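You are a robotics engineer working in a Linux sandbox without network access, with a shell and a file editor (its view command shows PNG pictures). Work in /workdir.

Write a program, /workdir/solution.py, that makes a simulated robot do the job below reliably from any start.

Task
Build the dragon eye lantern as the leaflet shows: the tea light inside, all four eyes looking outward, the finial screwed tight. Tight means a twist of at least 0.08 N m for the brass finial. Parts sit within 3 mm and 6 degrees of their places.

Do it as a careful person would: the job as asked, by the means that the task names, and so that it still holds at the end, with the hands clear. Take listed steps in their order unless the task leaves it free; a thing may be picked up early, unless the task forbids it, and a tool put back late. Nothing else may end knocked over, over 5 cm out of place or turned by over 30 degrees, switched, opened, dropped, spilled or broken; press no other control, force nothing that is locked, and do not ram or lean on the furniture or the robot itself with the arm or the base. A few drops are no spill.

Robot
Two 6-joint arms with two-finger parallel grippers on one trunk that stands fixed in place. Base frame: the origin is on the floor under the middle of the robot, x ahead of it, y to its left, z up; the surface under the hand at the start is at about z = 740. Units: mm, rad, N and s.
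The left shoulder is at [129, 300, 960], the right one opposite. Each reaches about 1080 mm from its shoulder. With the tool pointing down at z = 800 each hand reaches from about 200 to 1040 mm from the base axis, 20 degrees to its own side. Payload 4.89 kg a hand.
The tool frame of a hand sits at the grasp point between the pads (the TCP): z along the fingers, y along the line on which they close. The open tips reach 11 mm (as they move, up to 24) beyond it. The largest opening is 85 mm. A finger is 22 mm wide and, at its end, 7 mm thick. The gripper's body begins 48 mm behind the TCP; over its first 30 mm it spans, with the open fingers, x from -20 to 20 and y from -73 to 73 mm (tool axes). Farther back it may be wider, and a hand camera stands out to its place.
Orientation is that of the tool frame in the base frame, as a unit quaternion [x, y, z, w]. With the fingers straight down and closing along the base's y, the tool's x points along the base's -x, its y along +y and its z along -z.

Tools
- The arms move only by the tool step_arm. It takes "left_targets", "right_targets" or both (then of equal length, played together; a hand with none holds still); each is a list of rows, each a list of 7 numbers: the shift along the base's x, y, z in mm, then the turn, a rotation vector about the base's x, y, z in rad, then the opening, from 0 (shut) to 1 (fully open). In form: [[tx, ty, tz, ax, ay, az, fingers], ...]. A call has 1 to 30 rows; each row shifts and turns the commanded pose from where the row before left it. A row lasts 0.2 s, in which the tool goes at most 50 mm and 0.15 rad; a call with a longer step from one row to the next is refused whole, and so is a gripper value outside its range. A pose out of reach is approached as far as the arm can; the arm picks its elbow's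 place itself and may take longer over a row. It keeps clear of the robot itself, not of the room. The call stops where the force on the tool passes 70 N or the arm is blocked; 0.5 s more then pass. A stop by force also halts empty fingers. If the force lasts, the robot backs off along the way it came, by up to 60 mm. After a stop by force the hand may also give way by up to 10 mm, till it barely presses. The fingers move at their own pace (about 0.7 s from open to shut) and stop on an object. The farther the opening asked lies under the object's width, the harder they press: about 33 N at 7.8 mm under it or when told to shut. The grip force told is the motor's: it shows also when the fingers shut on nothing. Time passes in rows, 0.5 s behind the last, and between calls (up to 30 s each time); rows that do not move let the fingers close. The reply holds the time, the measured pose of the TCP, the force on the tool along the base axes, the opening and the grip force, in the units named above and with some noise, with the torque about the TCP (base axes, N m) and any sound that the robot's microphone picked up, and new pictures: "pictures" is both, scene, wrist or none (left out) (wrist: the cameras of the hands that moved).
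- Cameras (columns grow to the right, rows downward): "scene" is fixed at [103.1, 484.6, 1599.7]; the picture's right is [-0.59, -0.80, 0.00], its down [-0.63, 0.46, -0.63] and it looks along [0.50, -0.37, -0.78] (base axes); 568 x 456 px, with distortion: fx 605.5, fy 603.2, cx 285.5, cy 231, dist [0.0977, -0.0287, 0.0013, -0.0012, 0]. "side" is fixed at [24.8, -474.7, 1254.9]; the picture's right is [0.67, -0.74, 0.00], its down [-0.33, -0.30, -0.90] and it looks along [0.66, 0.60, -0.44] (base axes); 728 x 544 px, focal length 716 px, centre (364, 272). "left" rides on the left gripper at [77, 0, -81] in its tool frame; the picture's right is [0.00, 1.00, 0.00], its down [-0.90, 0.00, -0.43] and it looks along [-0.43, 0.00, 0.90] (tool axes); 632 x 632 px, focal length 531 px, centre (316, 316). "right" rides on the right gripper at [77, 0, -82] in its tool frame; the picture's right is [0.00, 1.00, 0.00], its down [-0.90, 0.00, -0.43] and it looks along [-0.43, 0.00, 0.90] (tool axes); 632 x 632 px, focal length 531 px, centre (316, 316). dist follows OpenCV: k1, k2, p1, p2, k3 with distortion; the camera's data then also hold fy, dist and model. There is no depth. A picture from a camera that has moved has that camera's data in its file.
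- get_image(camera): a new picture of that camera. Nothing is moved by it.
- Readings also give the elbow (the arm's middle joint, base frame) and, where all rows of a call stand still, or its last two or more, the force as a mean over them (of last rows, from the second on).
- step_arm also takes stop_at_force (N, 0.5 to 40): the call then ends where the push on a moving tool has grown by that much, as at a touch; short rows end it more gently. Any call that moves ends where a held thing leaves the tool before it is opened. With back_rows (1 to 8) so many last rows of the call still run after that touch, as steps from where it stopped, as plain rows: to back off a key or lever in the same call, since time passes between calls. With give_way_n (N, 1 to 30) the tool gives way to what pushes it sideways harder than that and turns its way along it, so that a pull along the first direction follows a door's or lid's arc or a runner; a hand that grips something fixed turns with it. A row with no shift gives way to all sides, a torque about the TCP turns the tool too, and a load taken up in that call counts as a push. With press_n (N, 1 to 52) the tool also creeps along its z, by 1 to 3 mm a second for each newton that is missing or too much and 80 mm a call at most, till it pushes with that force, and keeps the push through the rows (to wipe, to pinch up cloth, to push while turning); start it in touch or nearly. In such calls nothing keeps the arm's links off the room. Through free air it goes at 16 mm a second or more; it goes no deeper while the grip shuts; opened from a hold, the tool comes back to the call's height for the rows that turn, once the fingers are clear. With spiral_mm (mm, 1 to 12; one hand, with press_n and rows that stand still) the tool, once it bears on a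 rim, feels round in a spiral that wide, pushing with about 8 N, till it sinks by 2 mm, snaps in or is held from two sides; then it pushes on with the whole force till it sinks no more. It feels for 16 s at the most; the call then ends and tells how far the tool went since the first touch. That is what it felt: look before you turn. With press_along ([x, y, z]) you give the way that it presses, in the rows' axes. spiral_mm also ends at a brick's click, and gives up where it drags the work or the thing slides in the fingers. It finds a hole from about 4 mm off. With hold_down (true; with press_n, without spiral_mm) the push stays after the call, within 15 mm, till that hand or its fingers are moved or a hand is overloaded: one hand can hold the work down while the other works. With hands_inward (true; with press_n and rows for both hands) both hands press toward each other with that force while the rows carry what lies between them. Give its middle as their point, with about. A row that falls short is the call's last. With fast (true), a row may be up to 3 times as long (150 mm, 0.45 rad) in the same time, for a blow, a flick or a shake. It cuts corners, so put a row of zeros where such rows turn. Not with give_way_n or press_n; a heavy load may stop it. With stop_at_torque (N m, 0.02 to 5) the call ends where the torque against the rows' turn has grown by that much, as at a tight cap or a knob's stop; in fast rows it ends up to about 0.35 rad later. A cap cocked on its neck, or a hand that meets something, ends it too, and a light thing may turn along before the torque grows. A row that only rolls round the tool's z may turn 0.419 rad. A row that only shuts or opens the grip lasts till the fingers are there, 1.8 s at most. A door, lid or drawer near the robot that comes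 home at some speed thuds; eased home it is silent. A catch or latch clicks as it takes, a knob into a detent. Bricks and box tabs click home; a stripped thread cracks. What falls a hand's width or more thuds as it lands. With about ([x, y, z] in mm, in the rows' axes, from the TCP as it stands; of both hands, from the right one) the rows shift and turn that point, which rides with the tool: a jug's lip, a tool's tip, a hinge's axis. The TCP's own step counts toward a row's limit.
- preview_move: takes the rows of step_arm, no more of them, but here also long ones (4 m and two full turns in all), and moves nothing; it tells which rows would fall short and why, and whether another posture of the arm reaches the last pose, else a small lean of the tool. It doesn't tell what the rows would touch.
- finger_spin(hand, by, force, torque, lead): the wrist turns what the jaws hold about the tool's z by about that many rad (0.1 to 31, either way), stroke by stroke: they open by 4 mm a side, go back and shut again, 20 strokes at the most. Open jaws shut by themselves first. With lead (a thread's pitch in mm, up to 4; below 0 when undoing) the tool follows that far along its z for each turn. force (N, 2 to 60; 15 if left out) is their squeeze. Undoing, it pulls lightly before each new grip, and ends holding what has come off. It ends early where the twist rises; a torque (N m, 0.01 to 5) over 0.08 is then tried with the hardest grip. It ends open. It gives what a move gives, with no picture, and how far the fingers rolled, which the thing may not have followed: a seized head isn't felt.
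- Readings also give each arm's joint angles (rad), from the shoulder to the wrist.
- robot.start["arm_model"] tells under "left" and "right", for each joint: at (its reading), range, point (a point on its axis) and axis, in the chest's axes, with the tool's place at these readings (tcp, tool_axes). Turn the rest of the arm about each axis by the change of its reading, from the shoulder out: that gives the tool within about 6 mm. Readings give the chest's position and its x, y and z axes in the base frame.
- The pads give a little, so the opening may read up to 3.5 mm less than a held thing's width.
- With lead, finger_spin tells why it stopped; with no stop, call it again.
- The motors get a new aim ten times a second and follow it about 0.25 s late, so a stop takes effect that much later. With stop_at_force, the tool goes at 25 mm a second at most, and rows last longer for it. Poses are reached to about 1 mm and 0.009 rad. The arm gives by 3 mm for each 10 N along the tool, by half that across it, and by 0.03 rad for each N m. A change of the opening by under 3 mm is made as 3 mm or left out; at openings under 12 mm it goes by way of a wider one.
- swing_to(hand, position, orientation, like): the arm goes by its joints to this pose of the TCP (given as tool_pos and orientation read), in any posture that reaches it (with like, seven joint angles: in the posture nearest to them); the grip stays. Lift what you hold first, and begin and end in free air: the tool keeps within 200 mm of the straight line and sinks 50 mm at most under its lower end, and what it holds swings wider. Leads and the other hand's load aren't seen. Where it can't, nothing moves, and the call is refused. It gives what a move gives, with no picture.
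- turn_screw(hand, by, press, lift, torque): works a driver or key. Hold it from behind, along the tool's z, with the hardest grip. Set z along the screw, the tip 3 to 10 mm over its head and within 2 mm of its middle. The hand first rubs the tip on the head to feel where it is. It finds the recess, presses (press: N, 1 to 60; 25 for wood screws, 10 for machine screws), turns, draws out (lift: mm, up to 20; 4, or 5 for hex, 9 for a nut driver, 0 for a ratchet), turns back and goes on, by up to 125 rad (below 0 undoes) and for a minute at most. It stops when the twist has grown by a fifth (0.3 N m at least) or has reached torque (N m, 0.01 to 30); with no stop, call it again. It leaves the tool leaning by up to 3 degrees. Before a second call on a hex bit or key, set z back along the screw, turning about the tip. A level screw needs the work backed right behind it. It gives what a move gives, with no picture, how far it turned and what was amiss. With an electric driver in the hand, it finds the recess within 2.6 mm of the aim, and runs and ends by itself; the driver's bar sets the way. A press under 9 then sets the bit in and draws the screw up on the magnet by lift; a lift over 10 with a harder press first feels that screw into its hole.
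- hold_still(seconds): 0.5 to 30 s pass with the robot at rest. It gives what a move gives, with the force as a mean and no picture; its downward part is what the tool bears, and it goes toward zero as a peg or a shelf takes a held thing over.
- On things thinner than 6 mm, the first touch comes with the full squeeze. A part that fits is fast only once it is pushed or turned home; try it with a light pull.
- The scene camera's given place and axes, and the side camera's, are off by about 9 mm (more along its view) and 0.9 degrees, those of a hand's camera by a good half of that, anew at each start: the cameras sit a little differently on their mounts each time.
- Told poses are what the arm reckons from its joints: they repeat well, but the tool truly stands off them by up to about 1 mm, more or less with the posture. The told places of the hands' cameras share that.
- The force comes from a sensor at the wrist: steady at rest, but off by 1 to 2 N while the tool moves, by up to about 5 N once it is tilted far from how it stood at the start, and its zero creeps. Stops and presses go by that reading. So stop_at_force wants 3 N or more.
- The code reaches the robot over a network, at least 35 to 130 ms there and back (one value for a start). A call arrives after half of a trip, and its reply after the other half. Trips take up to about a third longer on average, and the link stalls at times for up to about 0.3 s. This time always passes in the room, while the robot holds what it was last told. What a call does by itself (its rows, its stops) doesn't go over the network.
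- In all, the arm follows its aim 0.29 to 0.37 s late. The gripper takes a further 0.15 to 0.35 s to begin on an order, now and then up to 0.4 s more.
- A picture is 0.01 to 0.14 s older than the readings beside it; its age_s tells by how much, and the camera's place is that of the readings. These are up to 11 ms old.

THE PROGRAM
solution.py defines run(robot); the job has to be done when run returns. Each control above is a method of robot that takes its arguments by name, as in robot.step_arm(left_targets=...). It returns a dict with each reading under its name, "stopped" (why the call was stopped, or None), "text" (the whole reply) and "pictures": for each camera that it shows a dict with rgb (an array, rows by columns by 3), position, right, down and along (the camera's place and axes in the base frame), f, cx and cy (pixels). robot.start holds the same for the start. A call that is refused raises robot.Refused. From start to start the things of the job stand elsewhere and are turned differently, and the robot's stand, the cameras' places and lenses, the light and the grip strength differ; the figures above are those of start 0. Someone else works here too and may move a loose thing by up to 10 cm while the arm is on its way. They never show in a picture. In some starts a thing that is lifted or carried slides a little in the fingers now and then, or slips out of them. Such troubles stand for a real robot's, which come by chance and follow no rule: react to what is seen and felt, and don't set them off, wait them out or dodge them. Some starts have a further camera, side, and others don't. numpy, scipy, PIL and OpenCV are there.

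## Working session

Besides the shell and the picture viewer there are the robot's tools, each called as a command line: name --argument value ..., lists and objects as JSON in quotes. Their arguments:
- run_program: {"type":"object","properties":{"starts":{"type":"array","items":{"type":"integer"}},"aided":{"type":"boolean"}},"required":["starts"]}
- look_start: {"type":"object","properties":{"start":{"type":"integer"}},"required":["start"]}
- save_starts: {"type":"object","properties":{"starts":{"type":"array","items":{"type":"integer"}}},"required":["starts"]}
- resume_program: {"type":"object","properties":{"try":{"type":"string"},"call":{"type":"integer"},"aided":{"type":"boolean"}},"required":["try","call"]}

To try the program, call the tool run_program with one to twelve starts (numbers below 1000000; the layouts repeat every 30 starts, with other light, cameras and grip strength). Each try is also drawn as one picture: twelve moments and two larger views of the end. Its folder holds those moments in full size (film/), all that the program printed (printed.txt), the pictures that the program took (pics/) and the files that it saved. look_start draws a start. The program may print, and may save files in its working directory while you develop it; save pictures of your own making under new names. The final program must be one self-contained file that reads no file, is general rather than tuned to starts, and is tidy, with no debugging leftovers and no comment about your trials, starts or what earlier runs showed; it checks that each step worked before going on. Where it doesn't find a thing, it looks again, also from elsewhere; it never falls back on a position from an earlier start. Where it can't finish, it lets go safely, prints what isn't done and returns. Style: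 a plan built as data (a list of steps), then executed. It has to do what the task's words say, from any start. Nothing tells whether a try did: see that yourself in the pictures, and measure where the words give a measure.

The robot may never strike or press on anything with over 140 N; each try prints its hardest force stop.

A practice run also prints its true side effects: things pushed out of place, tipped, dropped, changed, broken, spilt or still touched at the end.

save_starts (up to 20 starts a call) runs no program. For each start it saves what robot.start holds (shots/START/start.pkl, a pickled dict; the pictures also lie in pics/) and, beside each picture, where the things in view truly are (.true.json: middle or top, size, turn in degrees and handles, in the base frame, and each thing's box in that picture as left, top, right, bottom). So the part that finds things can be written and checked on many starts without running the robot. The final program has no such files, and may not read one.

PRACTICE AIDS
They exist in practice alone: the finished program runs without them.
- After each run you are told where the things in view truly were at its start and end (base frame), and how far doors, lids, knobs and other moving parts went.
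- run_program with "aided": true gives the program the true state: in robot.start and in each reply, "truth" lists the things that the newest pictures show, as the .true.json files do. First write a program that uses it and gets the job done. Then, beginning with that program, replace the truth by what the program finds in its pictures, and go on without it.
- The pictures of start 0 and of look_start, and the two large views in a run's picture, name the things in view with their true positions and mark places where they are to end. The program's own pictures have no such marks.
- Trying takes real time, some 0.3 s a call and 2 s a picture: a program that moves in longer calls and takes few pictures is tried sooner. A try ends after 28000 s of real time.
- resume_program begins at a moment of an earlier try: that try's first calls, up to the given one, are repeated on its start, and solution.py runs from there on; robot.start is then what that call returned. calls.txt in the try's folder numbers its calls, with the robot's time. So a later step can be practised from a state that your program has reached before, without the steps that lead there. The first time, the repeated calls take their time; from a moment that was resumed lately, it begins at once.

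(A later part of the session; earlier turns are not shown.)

```bash
cd /workdir && sed -n 1,260p src/f_job.py
```

```text
# ---------------------------------------------------------------- the job


@dataclass
class Step:
    """Fits parts of one kind. Each meets the lantern at mouth above its seat, where the guides, if any, take it in.

    It is in when it meets force within play of its seat. peek is how far the hand stands aside to see past the part.
    """
    part: Kind
    seats: list
    mouth: float
    force: float
    play: float
    guide: Kind = None
    peek: float = 0.0
    screwed: bool = False


EAVES = FLOOR + POST_LENGTH
PLAN = [
    Step(LIGHT, [shift(z=FLOOR)], mouth=SILL - FLOOR, force=5, play=2),
    Step(POST, [turn @ shift(PITCH, PITCH, FLOOR) for turn in SQUARE], mouth=SILL - FLOOR, force=10, play=5),
    Step(PANE, [turn @ shift(0, -PITCH, SILL) for turn in SQUARE], mouth=EAVES - SILL, force=7, play=4.5, guide=POST),
    Step(ROOF, [shift(z=EAVES - SKIRT)], mouth=SKIRT, force=7, play=3, guide=POST, peek=34),
    Step(FINIAL, [shift(z=EAVES - SKIRT + NECK)], mouth=STUD - NECK, force=3, play=1.5, guide=ROOF, screwed=True),
]
RETURNS = [Step(POST, POST_SLOTS, mouth=SLOT_DEPTH, force=5, play=5), Step(PANE, PANE_SLOTS, mouth=SLOT_DEPTH, force=5, play=6)]
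TIGHT = 0.08
PATIENCE = 8

OVERHEAD = TABLE + EAVES + 16
PARKED = pointing_down((350, -480, 1100), 0)
STATIONS = [pointing_down((x, y, 1080), 0) for x, y in ((450, 400), (680, 400), (680, 130), (640, -110), (450, -130), (450, 130))]
VANTAGES = [(0, 0), (1.2, 0.44), (-1.2, 0.44), (1.2, 0), (-1.2, 0), (0, 0.44), (-0.6, -0.2), (0.6, -0.2), (0, -0.4), (-1.0, -0.4)]
DITHERS = [(0, 0), (0, 0), (0.8, 0.8), (-0.8, -0.8), (0.8, -0.8), (-0.8, 0.8)]


def off_table(tool, width):
    """A grip's pose, drawn back so far that the shut fingers clear the table."""
    sunk = TABLE + 0.8 - lowest(hand_shape(round(width), fingers_only=True), tool)
    return tool @ shift(z=-max(sunk, 0) / max(-tool[2, 2], 0.3))


def cheapest(options):
    return min(options, key=lambda option: option[0], default=(np.inf,))


class Builder:
    def __init__(self, robot):
        self.hand, self.bench = Hand(robot, "left"), Bench()
        self.leaflet, self.base = self.bench.add(LEAFLET), self.bench.add(BASE)
        for kind in PANE_HOLDER, POST_HOLDER, ROOF, LIGHT, FINIAL:
            self.bench.add(kind)
        self.load = self.held = self.width = None
        self.oriented, self.twist = False, None

    # ------------------------------------------------------------ moving

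    def holding(self):
        return self.load is not None and max(self.width - 3.5, 2) < self.hand.opening < self.width + 3 and self.hand.pinch > 2

    def check(self, stopped):
        if self.load and not self.holding():
            raise Trouble(f"the {self.load.kind.name} slipped out of the fingers")
        if stopped:
            raise Trouble(f"the arm stopped: {stopped}")

    def go(self, *targets, pace=40.0):
        self.check(self.hand.move(*targets, pace=pace))

    def lower(self, target):
        """Goes down among the things, and stops at a touch."""
        self.go(at_height(target, self.hand.aim[2, 3]), pace=10)
        self.check(self.hand.feel([(target, 4)], 6))

    def overhead(self, tool, extra=0.0):
        """The pose, raised till hand and load clear the tallest loose thing."""
        bottom = lowest(hand_shape(0), tool)
        if self.load:
            bottom = min(bottom, lowest(self.load.shape, tool @ self.held))
        return shift(z=max(OVERHEAD + extra - bottom, 0)) @ tool

    def room(self, tool):
        return self.bench.room(self.hand, tool, FULL_OPENING, self.load, self.held)

    def travel(self, target):
        """Goes up, across and down; where a straight crossing is not clear, higher or nearer to the robot."""
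        enough = min(8, self.room(self.overhead(self.hand.aim)) - 2, max(self.room(self.overhead(target)) - 2, 0))
        for extra, back in itertools.product((0, 30, 60, 110), (0, 130)):
            route = [self.overhead(pose, extra) for pose in (self.hand.aim, target)]
            if back:
                route[1:1] = [shift(x=-np.clip(pose[0, 3] - 480, 0, back)) @ pose for pose in route]
            if all(self.room(pose) > enough for a, b in zip(route, route[1:]) for pose in self.hand.path(a, b, 30)[1:-1]):
                return self.go(*route, target)
        raise Trouble("there is no free way for the arm")

    # ------------------------------------------------------------ looking

    def look(self):
        view = self.hand.look()
        if self.load:
            self.load.pose = view.tool @ self.held
        return view

    def look_from(self, poses, count):
        """Views from the first of the poses that the hand can take."""
        views = []
        for pose in map(self.overhead, poses):
            if len(views) < count and self.hand.reaches(pose) and self.room(pose) > 8:
                self.travel(pose)
                views.append(self.look())
        if not views:
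            raise Trouble("the camera cannot be brought into place")
        return views

    def look_round(self, point, distance, count):
        return self.look_from([self.hand.aimed_at(point, yaw, distance + 60 * lean, lean) for yaw, lean in VANTAGES], count)

    def survey(self):
        return self.look_from([shift(x=-back) @ station for back in (0, 60) for station in STATIONS], len(STATIONS))

    def get_bearings(self):
        """Finds everything, and learns at the base how the camera sits on the hand."""
        views = self.survey()
        self.base.lost = True
        for thing in self.leaflet, self.base:
            score, pose = self.bench.candidates(thing, views, PLACES)[0]
            thing.pose, thing.lost = pose, score < 0.6
        if self.base.lost:
            raise Trouble("the base is not in sight")
        close = self.look_round(apply(self.base.pose, (0, 0, 25)), 245, 5)
        self.base.pose = fit_edges(close, self.base.shape, self.base.pose, (8, 8, 0.4, 0, 0, 0.08), reaches=FAR, calibrate=True).pose
        if len(close) < 3 or fit_edges(close, self.base.shape, self.base.pose, LEVEL).edges < 0.72:
            self.hand.mount_error = np.eye(4)
            raise Trouble("the views of the base do not agree")
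        self.bench.note_wall(views)
        self.leaflet.lost = True
        for thing in self.bench.things:
            if thing.lost:
                self.bench.spot(thing, views, PLACES)
        if self.leaflet.lost:
            self.bench.things.remove(self.leaflet)
        self.bench.note_clutter(views)
        self.oriented = True

    def find(self, thing):
        """Looks for a lost thing, first about its last place and then all over the table."""
        def is_near(point):
            views = self.look_round(np.r_[point[:2], TABLE + 20], 350, 3)
            places = grid((-98, 0, 98), (-98, 0, 98), (0,)) + point * (1, 1, 0)
            berths = [(host, seat) for host, step in self.berths(thing.kind) for seat in self.bench.vacant(host, step.seats)]
            if self.bench.spot_seated(thing, views, berths) or self.bench.spot(thing, views, places, tumbled):
                self.bench.note_clutter(views)
            return not thing.lost

        thing.host = thing.seat = None
        tumbled = bool(thing.kind.grips)
        if is_near(thing.middle):
            return
        tried = []
        for score, pose in self.bench.candidates(thing, self.survey(), PLACES, tumbled):
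            point = apply(pose, thing.shape.middle)
            if score > 0.3 and all(np.linalg.norm(point - other) > 60 for other in tried):
                if is_near(point):
                    return
                tried.append(point)
        raise Trouble(f"the {thing.kind.name} is nowhere to be seen")

    def sight(self, view, *things):
        """Corrects the places of the things that a view shows; one that should show and does not is lost."""
        for thing in things:
            fit = self.bench.fit(thing, [view])
            if fit.seen and not fit.good:
                thing.lost = True
                raise Trouble(f"the {thing.kind.name} is not where it was")

    def sight_load(self, view):
        """Measures how the part sits in the fingers, where it may have slid or swung."""
        part, others = self.load, self.bench.others(self.load)
        pads = view.tool @ shift(z=tip_reach(self.width) - 8)
        slides = sorted(np.arange(-3, 22, 1.5), key=abs)
        rolls = (0, 0.07, -0.07) if part.kind is ROOF else (0,)

        def moved(slide, swing=0.0, roll=0.0):
            return shift(z=-slide) @ pads @ pitch(swing) @ spin(roll) @ inverse(pads) @ view.tool @ self.held

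        def foot_swing(slide):
            offset = view.foot_offset(moved(slide), others) if part.kind is PANE else 0
            return offset * (inverse(pads) @ part.pose)[0, 0] / np.linalg.norm((part.pose - pads)[:3, 3])

        likely = sorted(((slide, foot_swing(slide)) for slide in slides), key=lambda guess: abs(guess[1]))
        for guesses in likely, [(slide, swing) for swing in (0, 0.05, -0.05, 0.1, -0.1, 0.2, -0.2) for slide in slides]:
            starts = [moved(*guess, roll) for roll in rolls for guess in guesses]
            fit = best_fit([view], part.shape, starts, (0.8, 0.5, 4, 0.008, 0.012, max(*rolls, 0.006)), others, pads, enough=0.85)
            if fit.good and fit.telling > 0.45:
                break
        if not fit.good:
            raise Trouble(f"the {part.kind.name} does not sit right in the fingers")
        part.pose, self.held = fit.pose, inverse(view.tool) @ fit.pose

    # ------------------------------------------------------------ choosing

    def best_pick(self, part, pose, grip):
        """The cost, the like and the opening with which a part at this pose is best taken in this grip."""
        options = []
        for like, margin in itertools.product(part.kind.likes, (8, 4)):
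            tool, opening = pose @ like @ grip.tool, min(grip.width + 2 * margin, FULL_OPENING)
            drawn_back = np.linalg.norm((off_table(tool, grip.width) - tool)[:3, 3])
            if drawn_back < 14:
                strain = self.bench.strain(self.hand, off_table(tool, grip.width), opening, part)
                options.append((strain + 12 / margin + drawn_back / 5, like, opening))
        return cheapest(options)

    def best_put(self, part, held, width, goals):
        """The cost, the goal's index, the like and the height above the goal at which a held part is best let go."""
        options = []
        for (index, goal), like in itertools.product(enumerate(goals), part.kind.likes):
            for lift in (0, 3, 30, 38) if part.kind is PANE else (0, 3):
                tool = shift(z=lift) @ goal @ like @ inverse(held)
                if lowest(hand_shape(round(width)), tool) > TABLE + 0.3:
                    strain = self.bench.strain(self.hand, tool, width + 8, part)
                    if np.isfinite(strain):
                        options.append((strain + min(lift, 5), index, like, lift))
                        break
        return cheapest(options)

    def best_grip(self, part, pose, goals, fitting):
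        """The cost and the grip with which a part is best brought from a pose to one of the goals."""
        best = np.inf, None
        for grip in sorted(part.kind.grips, key=lambda grip: grip.cost):
            if (grip.fits or not fitting) and grip.cost + 3 < best[0]:
                cost = grip.cost + self.best_pick(part, pose, grip)[0]
                if cost < best[0]:
                    cost += self.best_put(part, inverse(grip.tool), grip.width, goals)[0]
                    best = cheapest([best, (cost, grip)])
        return best

    def berths(self, kind):
        """The things that have seats for a kind of part, each with the step that puts it there."""
        holders = [(thing, step) for thing in self.bench.things for step in RETURNS if thing.kind.carries is step.part is kind]
        return [(self.base, step) for step in PLAN if step.part is kind] + holders

    # ------------------------------------------------------------ handling

    def pick(self, part, grip):
        _, like, opening = self.best_pick(part, part.pose, grip)

        def tool():
            return off_table(part.pose @ like @ grip.tool, grip.width)

        def above():
            top = apply(part.pose, part.shape.points)[:, 2].max()
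            return shift(z=top + 10 - lowest(hand_shape(round(opening)), tool())) @ tool()

        watched = [part.host, part] if part.host else [part]
        self.hand.grip = opening
        self.travel(self.overhead(above()))
```

```bash
cd /workdir && sed -n 260,500p src/f_job.py; cat dev_hooks.py build.sh rep.sh lg.sh
```

```text
        self.travel(self.overhead(above()))
        self.sight(self.look(), *watched)
        if self.hand.aim[2, 3] > above()[2, 3] + 25:
            self.lower(above())
            self.sight(self.look(), *watched)
        self.lower(tool())
        self.go(tool())
        self.hand.set_grip(grip.width - part.kind.squeeze)
        astray = (inverse(self.hand.pose) @ tool())[:3, 3] * (1, 0, 1)
        self.load, self.width, self.held = part, grip.width, shift(*astray) @ inverse(tool()) @ part.pose @ like
        part.host = part.seat = None
        self.check(None)
        self.go(shift(z=20) @ self.hand.aim, pace=5)
        self.go(self.overhead(self.hand.aim))
        view = self.look()
        self.sight_load(view)
        if part.kind is PANE and view.eye_votes(part.pose @ spin(np.pi)) > view.eye_votes(part.pose):
            self.held = self.held @ spin(np.pi)

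    def put(self, host, step):
        """Lowers the load into a vacant seat of the host, and tells which."""
        part, seats = self.load, self.bench.vacant(host, step.seats)
        cost, *choice = self.best_put(part, self.held, self.width, [host.pose @ seat for seat in seats])
        if np.isinf(cost):
            raise Trouble(f"the {part.kind.name} cannot be fitted as it is held")
        index, like, lift = choice
        seat = seats[index]
        guides = [thing for thing in self.bench.riders(host)
                  if thing.kind is step.guide and np.linalg.norm((thing.seat - seat)[:2, 3]) < 65]
        lift = step.mouth - 3.5 if step.screwed else lift

        def tool(height, dither=(0, 0)):
            """The guides may lean, so that the way in lies beside the seat."""
            leans = [apply(g.pose - host.pose @ g.seat, g.shape.high * Z) * (1, 1, 0) for g in guides]
            aside = (np.mean(leans, 0) if leans else 0) + np.r_[dither, 0]
            return shift(*aside * np.clip(height / step.mouth, 0.5, 1) + height * Z) @ host.pose @ seat @ like @ inverse(self.held)

        def take_aim():
            view = self.look()
            self.sight_load(view)
            self.sight(view, host)
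            for guide in guides:
                self.bench.fit(guide, [view])

        for attempt, dither in enumerate(DITHERS):
            self.travel(self.overhead(tool(step.mouth + 18)) @ shift(x=-step.peek))
            take_aim()
            self.lower(tool(step.mouth + 9))
            take_aim()
            entry = tool(step.mouth + 3, dither)
            self.check(self.hand.home_in(entry, (self.held @ inverse(like))[:3, 3]))
            way = [(max(step.mouth - 5, lift), 1.2), (min(max(step.mouth - 5, lift), lift + 4), 5), (lift - (lift < 1) * (5 + step.force / 2), 1.2)]
            if step.screwed:
                way = [(-3, 1.0)]
            legs = [(tool(height, dither) @ inverse(entry) @ self.hand.aim, pace) for height, pace in way]
            touched = self.hand.feel(legs, step.force + attempt)
            self.check(None)
            if self.hand.pose[2, 3] - tool(lift)[2, 3] > step.play:
                self.sight_load(self.look())
            if self.hand.pose[2, 3] - tool(lift)[2, 3] < step.play and (touched or lift):
                return seat
            self.go(shift(z=step.mouth + 10 + tool(0)[2, 3] - self.hand.aim[2, 3]) @ self.hand.aim, pace=8)
        raise Trouble(f"the {part.kind.name} does not go in")

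    def release(self):
        part, self.load, self.held = self.load, None, None
        self.hand.set_grip(self.width + 8)
        self.go(shift(z=30) @ self.hand.aim, pace=8)
        self.go(self.overhead(shift(z=10) @ self.hand.aim))
        return part

    def set_down(self, goals):
        """Sets the load on the table at one of these poses."""
        part = self.load
        cost, *choice = self.best_put(part, self.held, self.width, goals)
        if np.isinf(cost):
            raise Trouble(f"there is no place to set the {part.kind.name} down")
        index, like, _ = choice
        goal = goals[index] @ like
        self.travel(self.overhead(goal @ inverse(self.held)))
        self.lower(shift(z=15) @ goal @ inverse(self.held))
        self.hand.feel([(shift(z=-6) @ goal @ inverse(self.held), 1.5)], 4)
        self.check(None)
        part.pose = goal
        self.release()

    def stage(self, part, goals):
        """Moves a part that cannot be fitted from where it lies to a pose from which it can, or else to a more upright one."""
        poses = [shift(*spot) @ rest for rest in part.kind.rests(part.kind.tilts) for spot in self.bench.free_spots(part)]
        ready = (pose for pose in poses if np.isfinite(self.best_grip(part, pose, goals, True)[0]))
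        for pose in itertools.chain(ready, (pose for pose in poses if lean_of(pose) < lean_of(part.pose) - 0.4)):
            cost, grip = self.best_grip(part, part.pose, [pose], False)
            if np.isfinite(cost):
                self.pick(part, grip)
                return self.set_down([pose])
        raise Trouble(f"the {part.kind.name} cannot be taken where it lies")

    def screw_down(self, finial):
        """Spins the finial down its stud till it bears, and then turns it on slowly to a measured twist."""
        hand, grip = self.hand, FINIAL.grips[0]
        roof = next(thing for thing in self.bench.things if thing.kind is ROOF)

        def take_hold(height):
            tool = pointing_down(apply(roof.pose, (0, 0, NECK + height + grip.tool[2, 3])), 0)
            hand.grip = grip.width + 12
            self.go(tool @ spin(-1 - hand.roll(tool)), pace=3)

        def height():
            """How far the finial stands above its seat."""
            view = self.look()
            self.sight(view, self.base, roof)
            starts = [roof.pose @ shift(z=NECK + z) for z in (0, 2.5, 5, 7.5)]
            fit = best_fit([view], finial.shape, starts, (0.4, 0.4, 1.5, 0.01, 0.01, 0), self.bench.others(finial))
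            if not fit.good:
                finial.lost = True
                raise Trouble("the finial is not on its stud")
            finial.pose = fit.pose
            return (inverse(roof.pose) @ fit.pose)[2, 3] - NECK

        for _ in range(8):
            self.go(self.over(finial))
            take_hold(height())
            if hand.spin_on(12, 0.07):
                self.go(self.over(finial))
                if height() < 1.5:
                    break
        else:
            raise Trouble("the finial does not screw down")
        take_hold(0)
        hand.set_grip(0)
        hand.feel([(shift(z=-3) @ hand.aim, 1)], 15)
        zero, twists = hand.twist(0), [0.0]
        while len(twists) < 30 and twists[-1] < 2.1 * TIGHT:
            twists.append(hand.twist(0.022) - zero)
        hand.twist(-0.05)
        hand.feel([(shift(z=3) @ hand.aim, 1)], 15)
        hand.set_grip(grip.width + 12)
        self.go(self.over(finial))
        if max(twists) < 1.4 * TIGHT:
            raise Trouble("the finial does not get tight")
        self.twist = max(twists)

    def over(self, finial):
        """The pose a little above the finial from which the camera sees it well."""
        return at_height(self.hand.aim, self.base.pose[2, 3] + EAVES - SKIRT + NECK + 52)

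    def seat_load(self, host, step):
        seat = self.put(host, step)
        part = self.release()
        part.pose, part.host, part.seat = host.pose @ seat, host, seat
        if not step.screwed:
            self.hand.set_grip(FULL_OPENING)
            view = self.look()
            self.sight(view, host, part)
            for other in self.bench.riders(host):
                if other.kind is step.guide:
                    self.bench.fit(other, [view])

    def advance(self, step):
        """Makes one move towards the end of a step."""
        seats = self.bench.vacant(self.base, step.seats)
        if self.load and self.load.kind is not step.part:
            return self.put_away()
        if not seats:
            return self.screw_down(next(thing for thing in self.bench.things if thing.kind is step.part))
        if not self.load:
            goals = [self.base.pose @ seat for seat in seats]
            loose = [thing for thing in self.bench.things if thing.kind is step.part and thing.host is not self.base]
            part = min(loose, key=lambda thing: (thing.host is not None, thing.middle[0]))
            cost, grip = self.best_grip(part, part.pose, goals, True)
            if np.isinf(cost):
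                return self.stage(part, goals)
            self.pick(part, grip)
        self.seat_load(self.base, step)

    def put_away(self):
        """Puts the load into its holder or on the table."""
        for host, step in self.berths(self.load.kind)[1:] if self.load else ():
            with contextlib.suppress(Trouble):
                return self.seat_load(host, step)
        if self.load:
            self.check(None)
            self.set_down([shift(*spot) @ rest for spot in self.bench.free_spots(self.load) for rest in self.load.kind.rests((0,))])

    def recover(self):
        """After trouble: a part that slipped is lost, and the hand goes up."""
        if self.load and not self.holding():
            self.load.pose, self.load.lost = self.hand.pose @ self.held, True
            self.load = self.held = None
            self.hand.set_grip(self.width + 8)
        self.hand.move(self.overhead(self.hand.aim), pace=10)
        if not any(thing.lost for thing in self.bench.things):
            self.put_away()

    def give_up(self):
        """Lets go of the load in a proper place or, failing that, on whatever lies below."""
        for action in self.recover, self.put_away:
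            with contextlib.suppress(Trouble):
                action()
        if self.load:
            self.hand.feel([(at_height(self.hand.aim, TABLE), 4)], 4)
            with contextlib.suppress(Trouble):
                self.release()

    def open_steps(self):
        """The steps that are still to be done; a part that is stuck above its seat counts as loose."""
        for step, part in itertools.product(PLAN, self.bench.riders(self.base)):
            if part.kind is step.part and step.guide is POST and (part.pose - self.base.pose @ part.seat)[2, 3] > step.play:
                part.host = part.seat = None
        return [step for step in PLAN if self.bench.vacant(self.base, step.seats) or step.screwed and not self.twist]

    def build(self):
        setbacks = collections.Counter()
        while max(setbacks.values(), default=0) < PATIENCE:
            try:
                if setbacks:
                    self.recover()
                if not self.oriented:
                    self.get_bearings()
                for thing in self.bench.things:
                    if thing.lost:
                        self.find(thing)
                while self.open_steps():
                    self.advance(self.open_steps()[0])
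                return print(f"The lantern is built; the finial took a twist of {self.twist:.2f} N m.")
            except Trouble as trouble:
                print(f"Trouble: {trouble}.")
                setbacks[len(self.bench.riders(self.base))] += 1
        self.give_up()
        print("Not done:", ", ".join(step.part.name for step in self.open_steps()))


def run(robot):
    Hand(robot, "right").move(PARKED)
    Builder(robot).build()


# ---- development hooks
import pickle,time as _time,traceback
np.set_printoptions(precision=2,suppress=True,linewidth=200)
_n=[0];_calls=[0];_B=[None];_log=open('log.txt','w')
def log(*a): print(*a,file=_log,flush=True)
def pp(T): return f'{T[:3,3]} rot {np.degrees(turn_of(T))}'
def _state(b):
    th=b.bench.things
    return dict(things=[(t.kind.name,t.pose.copy(),th.index(t.host) if t.host else None,t.seat,t.lost) for t in th],load=th.index(b.load) if b.load else None,held=b.held,width=b.width,err=b.hand.mount_error,grey=b.hand.grey,mount=b.hand.mount,aim=b.hand.aim,grip=b.hand.grip,clutter=b.bench.clutter.copy(),calls=_calls[0],wall=b.bench.wall)
class _Robot:
    def __init__(s,r): s._r=r;s.start=r.start;s.Refused=r.Refused
    def __getattr__(s,k):
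        def f(**a):
            _calls[0]+=1;return getattr(s._r,k)(**a)
        return f
def _dev_look(self):
    rep=self.robot.get_image(camera=self.side);pic=rep['pictures'][self.side]
    v=View(self,pic);d=dict(pic);d['png']=cv2.imencode('.png',np.asarray(d.pop('rgb')))[1]
    d.update(w=self.opening,side=self.side,mount=self.mount,err=self.mount_error,grey=self.grey,truth=rep.get('truth'),state=_state(_B[0]))
    v.n=_n[0];pickle.dump(d,open(f'v_{_n[0]:03d}_.pkl','wb'));_n[0]+=1
    log(f'  look {v.n} call {_calls[0]} t={self.reply.get("time")} at {pp(v.tool@DOWN)}')
    return v
Hand.look=_dev_look
def _wrap(cls,name,before=None,after=None):
    f=getattr(cls,name)
    def g(s,*a,**k):
        x=before(s,*a,**k) if before else None
        r=f(s,*a,**k)
        if after: after(s,r,x,*a,**k)
        return r
    setattr(cls,name,g)
def _fs(f): return f'n{f.samples} e{f.edges:.2f} t{f.telling:.2f} c{f.colours:.2f}'+('' if f.good else ' BAD' if f.seen else ' unseen')
_last=[None];_bf=best_fit
def best_fit(*a,**k):
    _last[0]=_bf(*a,**k);return _last[0]
def _d(a,b):
    s=step_between(a,b);return f'{s[:3]} {np.degrees(s[3:])}'
def st(h,tag=''):
    r=h.reply
    log(f"  {tag} call {_calls[0]} t={r.get('time')} p={h.pose[:3,3]} F={h.force} M={h.moment} w={h.opening} gf={r.get(h.side+'_gripper_force')} stop={r['stopped'] and r['stopped'].split('; the comm')[0].replace('stopped in ','').replace('(left hand)','').replace('the force on the tool changed by as much as was asked','touch')}",[l for l in r['text'].split('\n') if not l.startswith(('left','right','chest','time','stopped','stops'))])
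_wrap(Bench,'fit',lambda s,t,v:t.host.pose@t.seat if t.host else t.pose.copy(),lambda s,r,x,t,v:log(f'    fit {t.kind.name} {_fs(r)} {_d(x,r.pose)}'))
_wrap(Bench,'candidates',None,lambda s,r,x,t,*a,**k:log(f'    candidates {t.kind.name}',[f'{c:.2f} {p[:3,3].round()} {np.degrees(lean_of(p)):.0f}' for c,p in r[:4]]))
_wrap(Bench,'spot',None,lambda s,r,x,t,*a,**k:log(f'    spot {t.kind.name} {r} {_fs(_last[0]) if _last[0] else None} {pp(t.pose)}'))
_wrap(Builder,'sight_load',lambda s,v:v.tool@s.held,lambda s,r,x,v:log(f'    load {_fs(_last[0])} {_d(x,s.load.pose)} held {pp(s.held@DOWN)}'))
_wrap(Hand,'feel',lambda s,legs,f:legs[-1][0][2,3],lambda s,r,x,legs,f:st(s,f'feel {f}N to {x:.1f}') if r or legs[0][1]<4 else None)
_wrap(Hand,'set_grip',None,lambda s,r,x,w:st(s,f'grip {w}'))
_wrap(Hand,'move',None,lambda s,r,x,*t,**k:st(s,f'MOVE off {_d(t[-1],s.pose)}') if r or np.abs(step_between(t[-1],s.pose)[:3]).max()>2 else None)
_wrap(Builder,'pick',lambda s,p,g:log(f'PICK {p.kind.name} {pp(p.pose)} grip {pp(g.tool@DOWN)}'))
_wrap(Builder,'put',lambda s,*a:log('PUT'))
_wrap(Hand,'spin_on',None,lambda s,r,x,*a:st(s,'spin'))
_wrap(Hand,'twist',None,lambda s,r,x,a:print(f' tw {r:.3f}@{np.degrees(yaw_of(s.pose@DOWN)):.1f}',end='',file=_log))
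_wrap(Bench,'spot_seated',None,lambda s,r,x,t,*a:log(f'    seated {t.kind.name} {r} {t.host and t.host.kind.name}'))
_wrap(Builder,'over',None,lambda s,r,x,f:log(f'    finial {f.pose[:3,3]} {_fs(_last[0]) if _last[0] else None}'))
_wrap(Builder,'set_down',lambda s,*a:log('SET DOWN'))
_wrap(Builder,'find',lambda s,t:log('FIND',t.kind.name))
_wrap(Builder,'get_bearings',None,lambda s,r,x:log('mount',pp(s.hand.mount_error),'wall',s.bench.wall))
_wrap(Hand,'home_in',None,lambda s,r,x,t,p:log(f'    home {apply(s.pose,p)-apply(t,p)} {_d(t,s.pose)}'))
def _mark(s,*a):
    log(f'== call {_calls[0]} t={s.hand.reply.get("time")} cpu={_time.process_time():.0f}');pickle.dump(_state(s),open(f's_{_calls[0]:04d}.pkl','wb'))
_wrap(Builder,'advance',_mark)
Trouble.__init__=lambda s,m:(Exception.__init__(s,m),log('TROUBLE',m,_fs(_last[0]) if _last[0] else ''))[0]
def restore(robot,path):
    S=pickle.load(open(path,'rb'));b=Builder.__new__(Builder);b.robot=_Robot(robot);_B[0]=b;_calls[0]=S['calls']
    h=b.hand=Hand.__new__(Hand);h.robot,h.side,h.sign=b.robot,'left',1;h.pose=S['aim'];h.reply={};h.shoulder=np.array([60.,420,960])
    h.mount,h.mount_error,h.grey,h.aim,h.grip,h.settled=S['mount'],S['err'],S['grey'],S['aim'],S['grip'],3
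    b.oriented=True;b.twist=None;b.bench=Bench();K={k.name:k for k in globals().values() if isinstance(k,Kind)}
    th=b.bench.things=[Thing(K[n],p,None,seat) for n,p,_,seat,_ in S['things']]
    for t,(n,p,host,seat,lost) in zip(th,S['things']):
        t.host=None if host is None else th[host];t.lost=lost
        for step in PLAN+RETURNS:
            for s in step.seats:
                if seat is not None and t.kind is step.part and np.allclose(s,seat): t.seat=s
    b.bench.clutter=S['clutter'];b.bench.wall=S.get('wall',665);b.base=[t for t in th if t.kind is BASE][0];b.leaflet=th[0]
    b.load=None if S['load'] is None else th[S['load']];b.held,b.width=S['held'],S['width']
    h.play([STILL]);return b
def run(robot):
    robot=_Robot(robot);Hand(robot,'right').move(PARKED);b=_B[0]=Builder(robot)
    try: b.build()
    except Exception: print(traceback.format_exc()[-200:]);log(traceback.format_exc())
    judge(robot)
def judge(robot):
    T=[]
    for cam in ('scene','side','left'):
        try: T+=robot.get_image(camera=cam).get('truth') or []
        except robot.Refused: pass
    T={(t['name'],*t['centre']):t for t in T}.values();B=[t for t in T if t['name']=='lantern base']
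    if not B: return
    B=frame([*B[0]['centre'][:2],740],[0,0,np.radians(B[0]['yaw'])]);out=[]
    for name,k in (('electric tea light',0),('grooved post',1),('eye pane',2),('lantern roof',3),('brass finial',4)):
        for t in T:
            if t['name']==name:
                P=frame(t['centre'],[0,0,np.radians(t['yaw'])]);mid=PLAN[k].part.shape.middle
                d,a=min((np.linalg.norm(apply(B@s,mid)-P[:3,3]),np.degrees(wrap(yaw_of(inverse(B@s)@P),[1e-6,QUARTER,2*np.pi,QUARTER,1e-6][k]))) for s in PLAN[k].seats)
                out.append(f"{name[-5:].strip()} {d:.1f}/{a:.0f}/{t['tilt']}")
    log('JUDGE',', '.join(out),f'cpu={_time.process_time():.0f}')
#!/bin/bash
cd /workdir && cat src/[a-z]_*.py dev_hooks.py "$@" > solution.py && python -c "import ast;ast.parse(open('solution.py').read())"
#!/bin/bash
for d in /workdir/runs/$1_*; do echo "== $(basename $d) $(grep -c 'feel .*touch' $d/log.txt) touches, $(grep -c PUT $d/log.txt) puts"; grep -E "TROUBLE|JUDGE|Error" $d/log.txt | sed 's/<run_path>.Trouble: //; s/stopped in //; s/(left hand)//; s/; the commanded pose is now the measured one//' | cut -c1-200 | uniq -c | head -${2:-6}; done
#!/bin/bash
# lg.sh run_dir from_call to_call : compact log
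awk -v a=$2 -v b=$3 '{if (match($0,/call [0-9]+/)) c=substr($0,RSTART+5,RLENGTH-5)+0; if (c>=a && c<=b) print}' /workdir/runs/$1/log.txt | grep -v unseen | sed 's/ t=[0-9.]*//; s/ \[\]$//; s/  */ /g; s/\[ /[/g; s/ \]/]/g; s/<run_path>.Trouble: //' | cut -c1-${4:-170}
```

```bash
cd /workdir && for d in runs/030_*; do echo $d; grep -h " tw " $d/log.txt | sed 's/ tw //g; s/@[-0-9.]*/ /g' | cut -c1-200; done; ls runs/030_start25 | grep -v pkl; cat runs/030_start25/printed.txt; grep -A22 "feel 3N" runs/030_start25/log.txt | cut -c1-260
```

```text
runs/030_start12
-0.038              feel 15N to 923.4 call 407 t=843.9 p=[676.6 142.1 923.4] F=[-0.5  0.9  1. ] M=[-0.07 -0.13 -0.03] w=25.9 gf=42.3 stop=None []
runs/030_start19
0.000                    feel 15N to 923.9 call 426 t=880.5 p=[757.6 149.7 923.4] F=[-1.1 -1.3  0.4] M=[ 0.21 -0.17 -0.01] w=26.1 gf=33.3 stop=None []
runs/030_start20
0.000                     feel 15N to 924.3 call 437 t=847.5 p=[718.9 174.4 924.8] F=[ 0.4  0.1 -1.3] M=[0.01 0.04 0.  ] w=26.0 gf=29.5 stop=None []
runs/030_start21
runs/030_start22
-0.005            feel 15N to 923.2 call 378 t=801.0 p=[561.6 130.6 923.1] F=[-0.5  0.7 -0.1] M=[-0.07 -0.08 -0.02] w=26.8 gf=34.9 stop=None []
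runs/030_start23
-0.018                            feel 15N to 923.2 call 508 t=926.2 p=[701.4 232.6 923.8] F=[ 1.2 -0.1 -0.8] M=[0.02 0.17 0.  ] w=26.0 gf=22.3 stop=None []
runs/030_start24
-0.050             feel 15N to 923.8 call 383 t=859.9 p=[409.5 126.1 922.8] F=[ 0.2 -0.8  1.3] M=[ 0.1   0.01 -0.02] w=26.0 gf=26.6 stop=None []
runs/030_start25
-0.023           feel 15N to 923.7 call 519 t=1024.6 p=[649.2 182.7 923.9] F=[ 1.1 -0.9  0.9] M=[ 0.09  0.06 -0.04] w=25.9 gf=37.7 stop=None []
runs/030_start26
0.005       feel 15N to 922.6 call 379 t=851.3 p=[608.  154.3 922.2] F=[ 0.3 -0.1  0.4] M=[0.04 0.   0.  ] w=25.8 gf=19.5 stop=None []
runs/030_start27
-0.043                    feel 15N to 923.6 call 412 t=818.6 p=[453.9 151.6 922.8] F=[-0.6 -0.7  0. ] M=[ 0.07 -0.11 -0.02] w=25.9 gf=32.5 stop=None []
runs/030_start28
-0.018                   feel 15N to 922.9 call 413 t=856.1 p=[377.7 143.2 922.3] F=[-0.8 -0.3  0.1] M=[ 0.07 -0.11 -0.01] w=26.0 gf=42.6 stop=None []
runs/030_start29
0.025                        feel 15N to 923.1 call 427 t=847.4 p=[590.  260.1 922.2] F=[-0.6  0.1 -0.1] M=[ 0.   -0.1   0.02] w=26.0 gf=24.4 stop=None []
calls.txt
film
film.png
log.txt
pics
printed.txt
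solution.py
Trouble: the pane does not go in.
The lantern is built; the finial took a twist of 0.18 N m.
  feel 3N to 919.7 call 449 t=797.8 p=[649.6 182.2 929.6] F=[ 0.8 -0.4  0.8] M=[-0.02  0.09 -0.01] w=26.5 gf=37.0 stop=row 11 : touch []
  grip 35 call 450 t=799.3 p=[649.6 182.1 929.5] F=[ 1.2 -0.6  0. ] M=[ 0.08  0.14 -0.01] w=35.6 gf=0.0 stop=None []
== call 452 t=802.1 cpu=127
    finial [649.31 182.12 897.69] n457 e0.75 t0.76 c1.00
  look 104 call 454 t=803.2 at [649.54 182.67 949.25] rot [  0.05   0.19 -11.03]
    fit base n97 e0.92 t0.93 c0.87 [-0.12  0.05 -0.01] [0.   0.   0.02]
    fit roof n441 e0.78 t0.76 c0.97 [ 0.1   0.6  -0.53] [-0.07  0.06 -0.02]
  spin call 456 t=850.0 p=[650.3 180.7 927.6] F=[ 0.2 -0.6 -0.7] M=[ 0.08  0.02 -0.01] w=40.0 gf=0.0 stop=None ['fingers rolled: 12.008', 'strokes: 5']
    finial [649.16 182.89 903.85] n136 e0.59 t0.60 c0.76
  look 105 call 458 t=851.1 at [650.26 181.   949.7 ] rot [ -0.32   0.66 -99.49]
    fit base n96 e0.80 t0.82 c1.00 [ 0.01  0.37 -0.01] [0. 0. 0.]
    fit roof n444 e0.75 t0.76 c1.00 [ 0.71 -0.56 -0.76] [ 0.01  0.11 -0.37]
  spin call 460 t=900.2 p=[649.7 183.1 927.5] F=[ 0.7 -0.5 -0.2] M=[ 0.06  0.08 -0.01] w=39.7 gf=0.0 stop=None ['fingers rolled: 12.008', 'strokes: 5']
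    finial [650.02 182.38 902.34] n132 e0.80 t0.84 c0.85
  look 106 call 462 t=901.4 at [649.88 183.69 949.16] rot [  0.71  -0.63 -99.43]
    fit base n145 e0.76 t0.78 c0.94 [ 0.96 -0.06 -0.02] [0.   0.   0.69]
    fit roof n437 e0.75 t0.76 c1.00 [-0.26  0.12 -0.57] [-0.11 -0.05 -0.87]
  spin call 464 t=950.9 p=[649.9 183.8 924.8] F=[ 0.5 -0.7 -0.7] M=[ 0.1   0.05 -0.01] w=40.5 gf=0.1 stop=None ['fingers rolled: 12.008', 'strokes: 5']
    finial [650.01 183.02 900.69] n131 e0.84 t0.87 c0.86
  look 107 call 466 t=952.0 at [649.92 184.35 949.35] rot [  -0.44   -0.32 -100.26]
    fit base n125 e0.77 t0.80 c0.93 [-0.33 -0.14 -0.01] [ 0.    0.   -0.14]
    fit roof n445 e0.75 t0.74 c0.99 [ 0.26  0.76 -0.4 ] [-0.09  0.03 -0.76]
  spin call 468 t=973.0 p=[649.7 182.6 924.4] F=[ 0.6 -0.9  0.2] M=[ 0.11  0.07 -0.01] w=40.8 gf=0.0 stop=the twist at the wrist rose to the torque asked for ['fingers rolled: 1.396', 'strokes: 3']
```

View /workdir/start0/pics/000_scene.png

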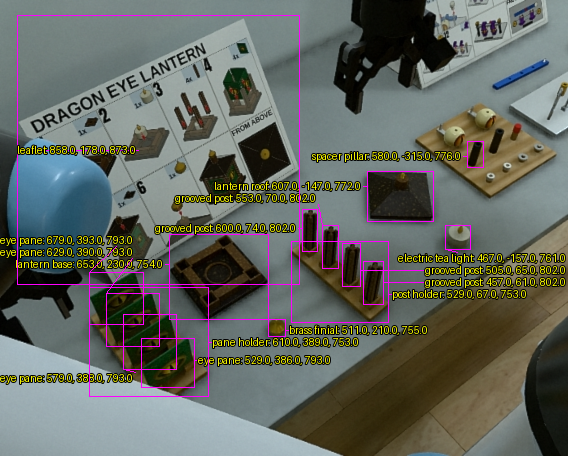

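```bash
cd /workdir && for d in runs/030_*; do grep -h " tw " $d/log.txt | sed 's/ tw / /g; s/@-\?[0-9.]*//g; s/feel.*//' | cut -c1-250; done; for d in runs/030_*; do grep -h "  spin" $d/log.txt | sed 's/.*stop=//; s/the twist at the wrist rose to the torque asked for/TQ/; s/fingers rolled://' | tr '\n' ' '; echo; done; tail -5 runs/030_start25/calls.txt
```

```text
 -0.038 0.075 0.093 0.098 0.095 0.107 0.098 0.105 0.105 0.120 0.225 -0.103  
 0.000 0.095 0.098 0.100 0.135 0.145 0.112 0.125 0.117 0.100 0.065 0.030 0.035 0.088 0.133 0.152 0.222 -0.053  
 0.000 0.077 0.077 0.077 0.028 0.025 0.015 -0.005 0.050 0.057 0.090 0.093 0.107 0.102 0.083 0.093 0.138 0.188 -0.053  
 -0.005 0.098 0.112 0.115 0.110 0.122 0.128 0.125 0.240 -0.055  
 -0.018 0.050 0.075 0.073 0.068 0.083 0.095 0.070 0.065 0.062 0.060 0.045 0.037 0.023 0.043 0.088 0.098 0.107 0.103 0.108 0.103 0.103 0.122 0.115 0.173 -0.062  
 -0.050 0.000 -0.013 0.007 0.048 0.057 0.078 0.080 0.088 0.128 -0.087  
 -0.023 0.073 0.088 0.112 0.093 0.105 0.105 0.155 -0.085  
 0.005 0.080 0.112 0.183 -0.015  
 -0.043 0.025 0.072 0.117 0.125 0.125 0.112 0.107 0.095 0.095 0.053 0.053 0.045 0.068 0.105 0.125 0.185 -0.068  
 -0.018 0.043 0.073 0.112 0.093 0.115 0.112 0.112 0.120 0.117 0.130 0.148 0.068 0.098 0.133 0.168 -0.085  
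 0.025 0.100 0.100 0.108 0.087 0.065 0.048 0.022 0.050 0.025 0.010 0.050 0.088 0.107 0.130 0.120 0.128 0.130 0.168 0.188 0.237 -0.040  
None [' 12.008', 'strokes: 5'] None [' 12.008', 'strokes: 5'] None [' 12.008', 'strokes: 5'] TQ [' 1.396', 'strokes: 3'] 
None [' 12.008', 'strokes: 5'] None [' 12.008', 'strokes: 5'] None [' 12.008', 'strokes: 5'] TQ [' 1.396', 'strokes: 3'] 
None [' 12.008', 'strokes: 5'] None [' 12.008', 'strokes: 5'] None [' 12.008', 'strokes: 5'] TQ [' 1.449', 'strokes: 3'] TQ [' 0.017', 'strokes: 2'] 

None [' 12.008', 'strokes: 5'] None [' 12.008', 'strokes: 5'] None [' 12.008', 'strokes: 5'] TQ [' 1.396', 'strokes: 3'] 
None [' 12.008', 'strokes: 5'] None [' 12.008', 'strokes: 5'] None [' 12.008', 'strokes: 5'] TQ [' 1.431', 'strokes: 3'] 
None [' 12.008', 'strokes: 5'] None [' 12.008', 'strokes: 5'] None [' 12.008', 'strokes: 5'] TQ [' 1.414', 'strokes: 3'] TQ [' 0.157', 'strokes: 2'] TQ [' 0.157', 'strokes: 2'] 
None [' 12.008', 'strokes: 5'] None [' 12.008', 'strokes: 5'] None [' 12.008', 'strokes: 5'] TQ [' 1.396', 'strokes: 3'] 
None [' 12.008', 'strokes: 5'] None [' 12.008', 'strokes: 5'] None [' 12.008', 'strokes: 5'] TQ [' 1.414', 'strokes: 3'] 
None [' 12.008', 'strokes: 5'] None [' 12.008', 'strokes: 5'] None [' 12.008', 'strokes: 5'] TQ [' 1.449', 'strokes: 3'] TQ [' 0.017', 'strokes: 2'] 
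None [' 12.008', 'strokes: 5'] None [' 12.008', 'strokes: 5'] None [' 12.008', 'strokes: 5'] TQ [' 1.431', 'strokes: 3'] 
None [' 12.008', 'strokes: 5'] None [' 12.008', 'strokes: 5'] None [' 12.008', 'strokes: 5'] TQ [' 1.379', 'strokes: 3'] 
520 1026.1 s step_arm
521 1027.2 s step_arm
522 1027.3 s get_image
523 1027.3 s get_image
524 1027.4 s get_image
```

```bash
cd /workdir && ls runs | sed 's/_.*//' | uniq -c | tr '\n' ' '; echo; grep -l "slipped" runs/*/log.txt | while read f; do echo "$f: $(grep -B12 -m1 slipped $f | grep -E "PICK|PUT|MOVE|feel|slipped" | cut -c1-150 | tr '\n' '|' | sed 's/  */ /g')"; done; grep -h -B0 "not where" runs/02[4-9]*/printed.txt runs/03*/printed.txt | sort | uniq -c
```

```text
      1 003       1 004       1 005       1 006       1 007      12 008       1 009      11 010       1 011       3 012       2 013       1 014       3 015       3 016       3 017       1 018       1 019       1 020       1 021       1 022       1 023       8 024       1 025       1 026      12 027       1 028       1 029      12 030 
runs/011_start1/log.txt: PICK tea light [508.33 -60.72 739.96] rot [ 0. 0. 13.8] grip [ 0. 0. 29.29] rot [0. 0. 0.]|TROUBLE <run_path>.Trouble: the tea light slipped out of the fingers n162 e0.96 c0.98|
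runs/024_start6/log.txt: PICK finial [498.34 436.28 740.02] rot [ 0. 0. 15.47] grip [ 0. 0. 26.07] rot [0. 0. 0.]|PUT| MOVE off [-0.24 -0.18 -1.07] [-0.06 -0.12 -0.09] call 314 t=641.3 p=[497.9 435.9 893. ] F=[-0.1 -0.9 0. ] M=[ 0.11 0. -0.01] w=16.9 gf=0.1 stop=|TROUBLE <run_path>.Trouble: the finial slipped out of the fingers n124 e0.92 c0.94|
      6 --
     12 Trouble: the finial is not where it was.
      3 Trouble: the pane is not where it was.
      1 Trouble: the post is not where it was.
      1 Trouble: the tea light is not where it was.
```

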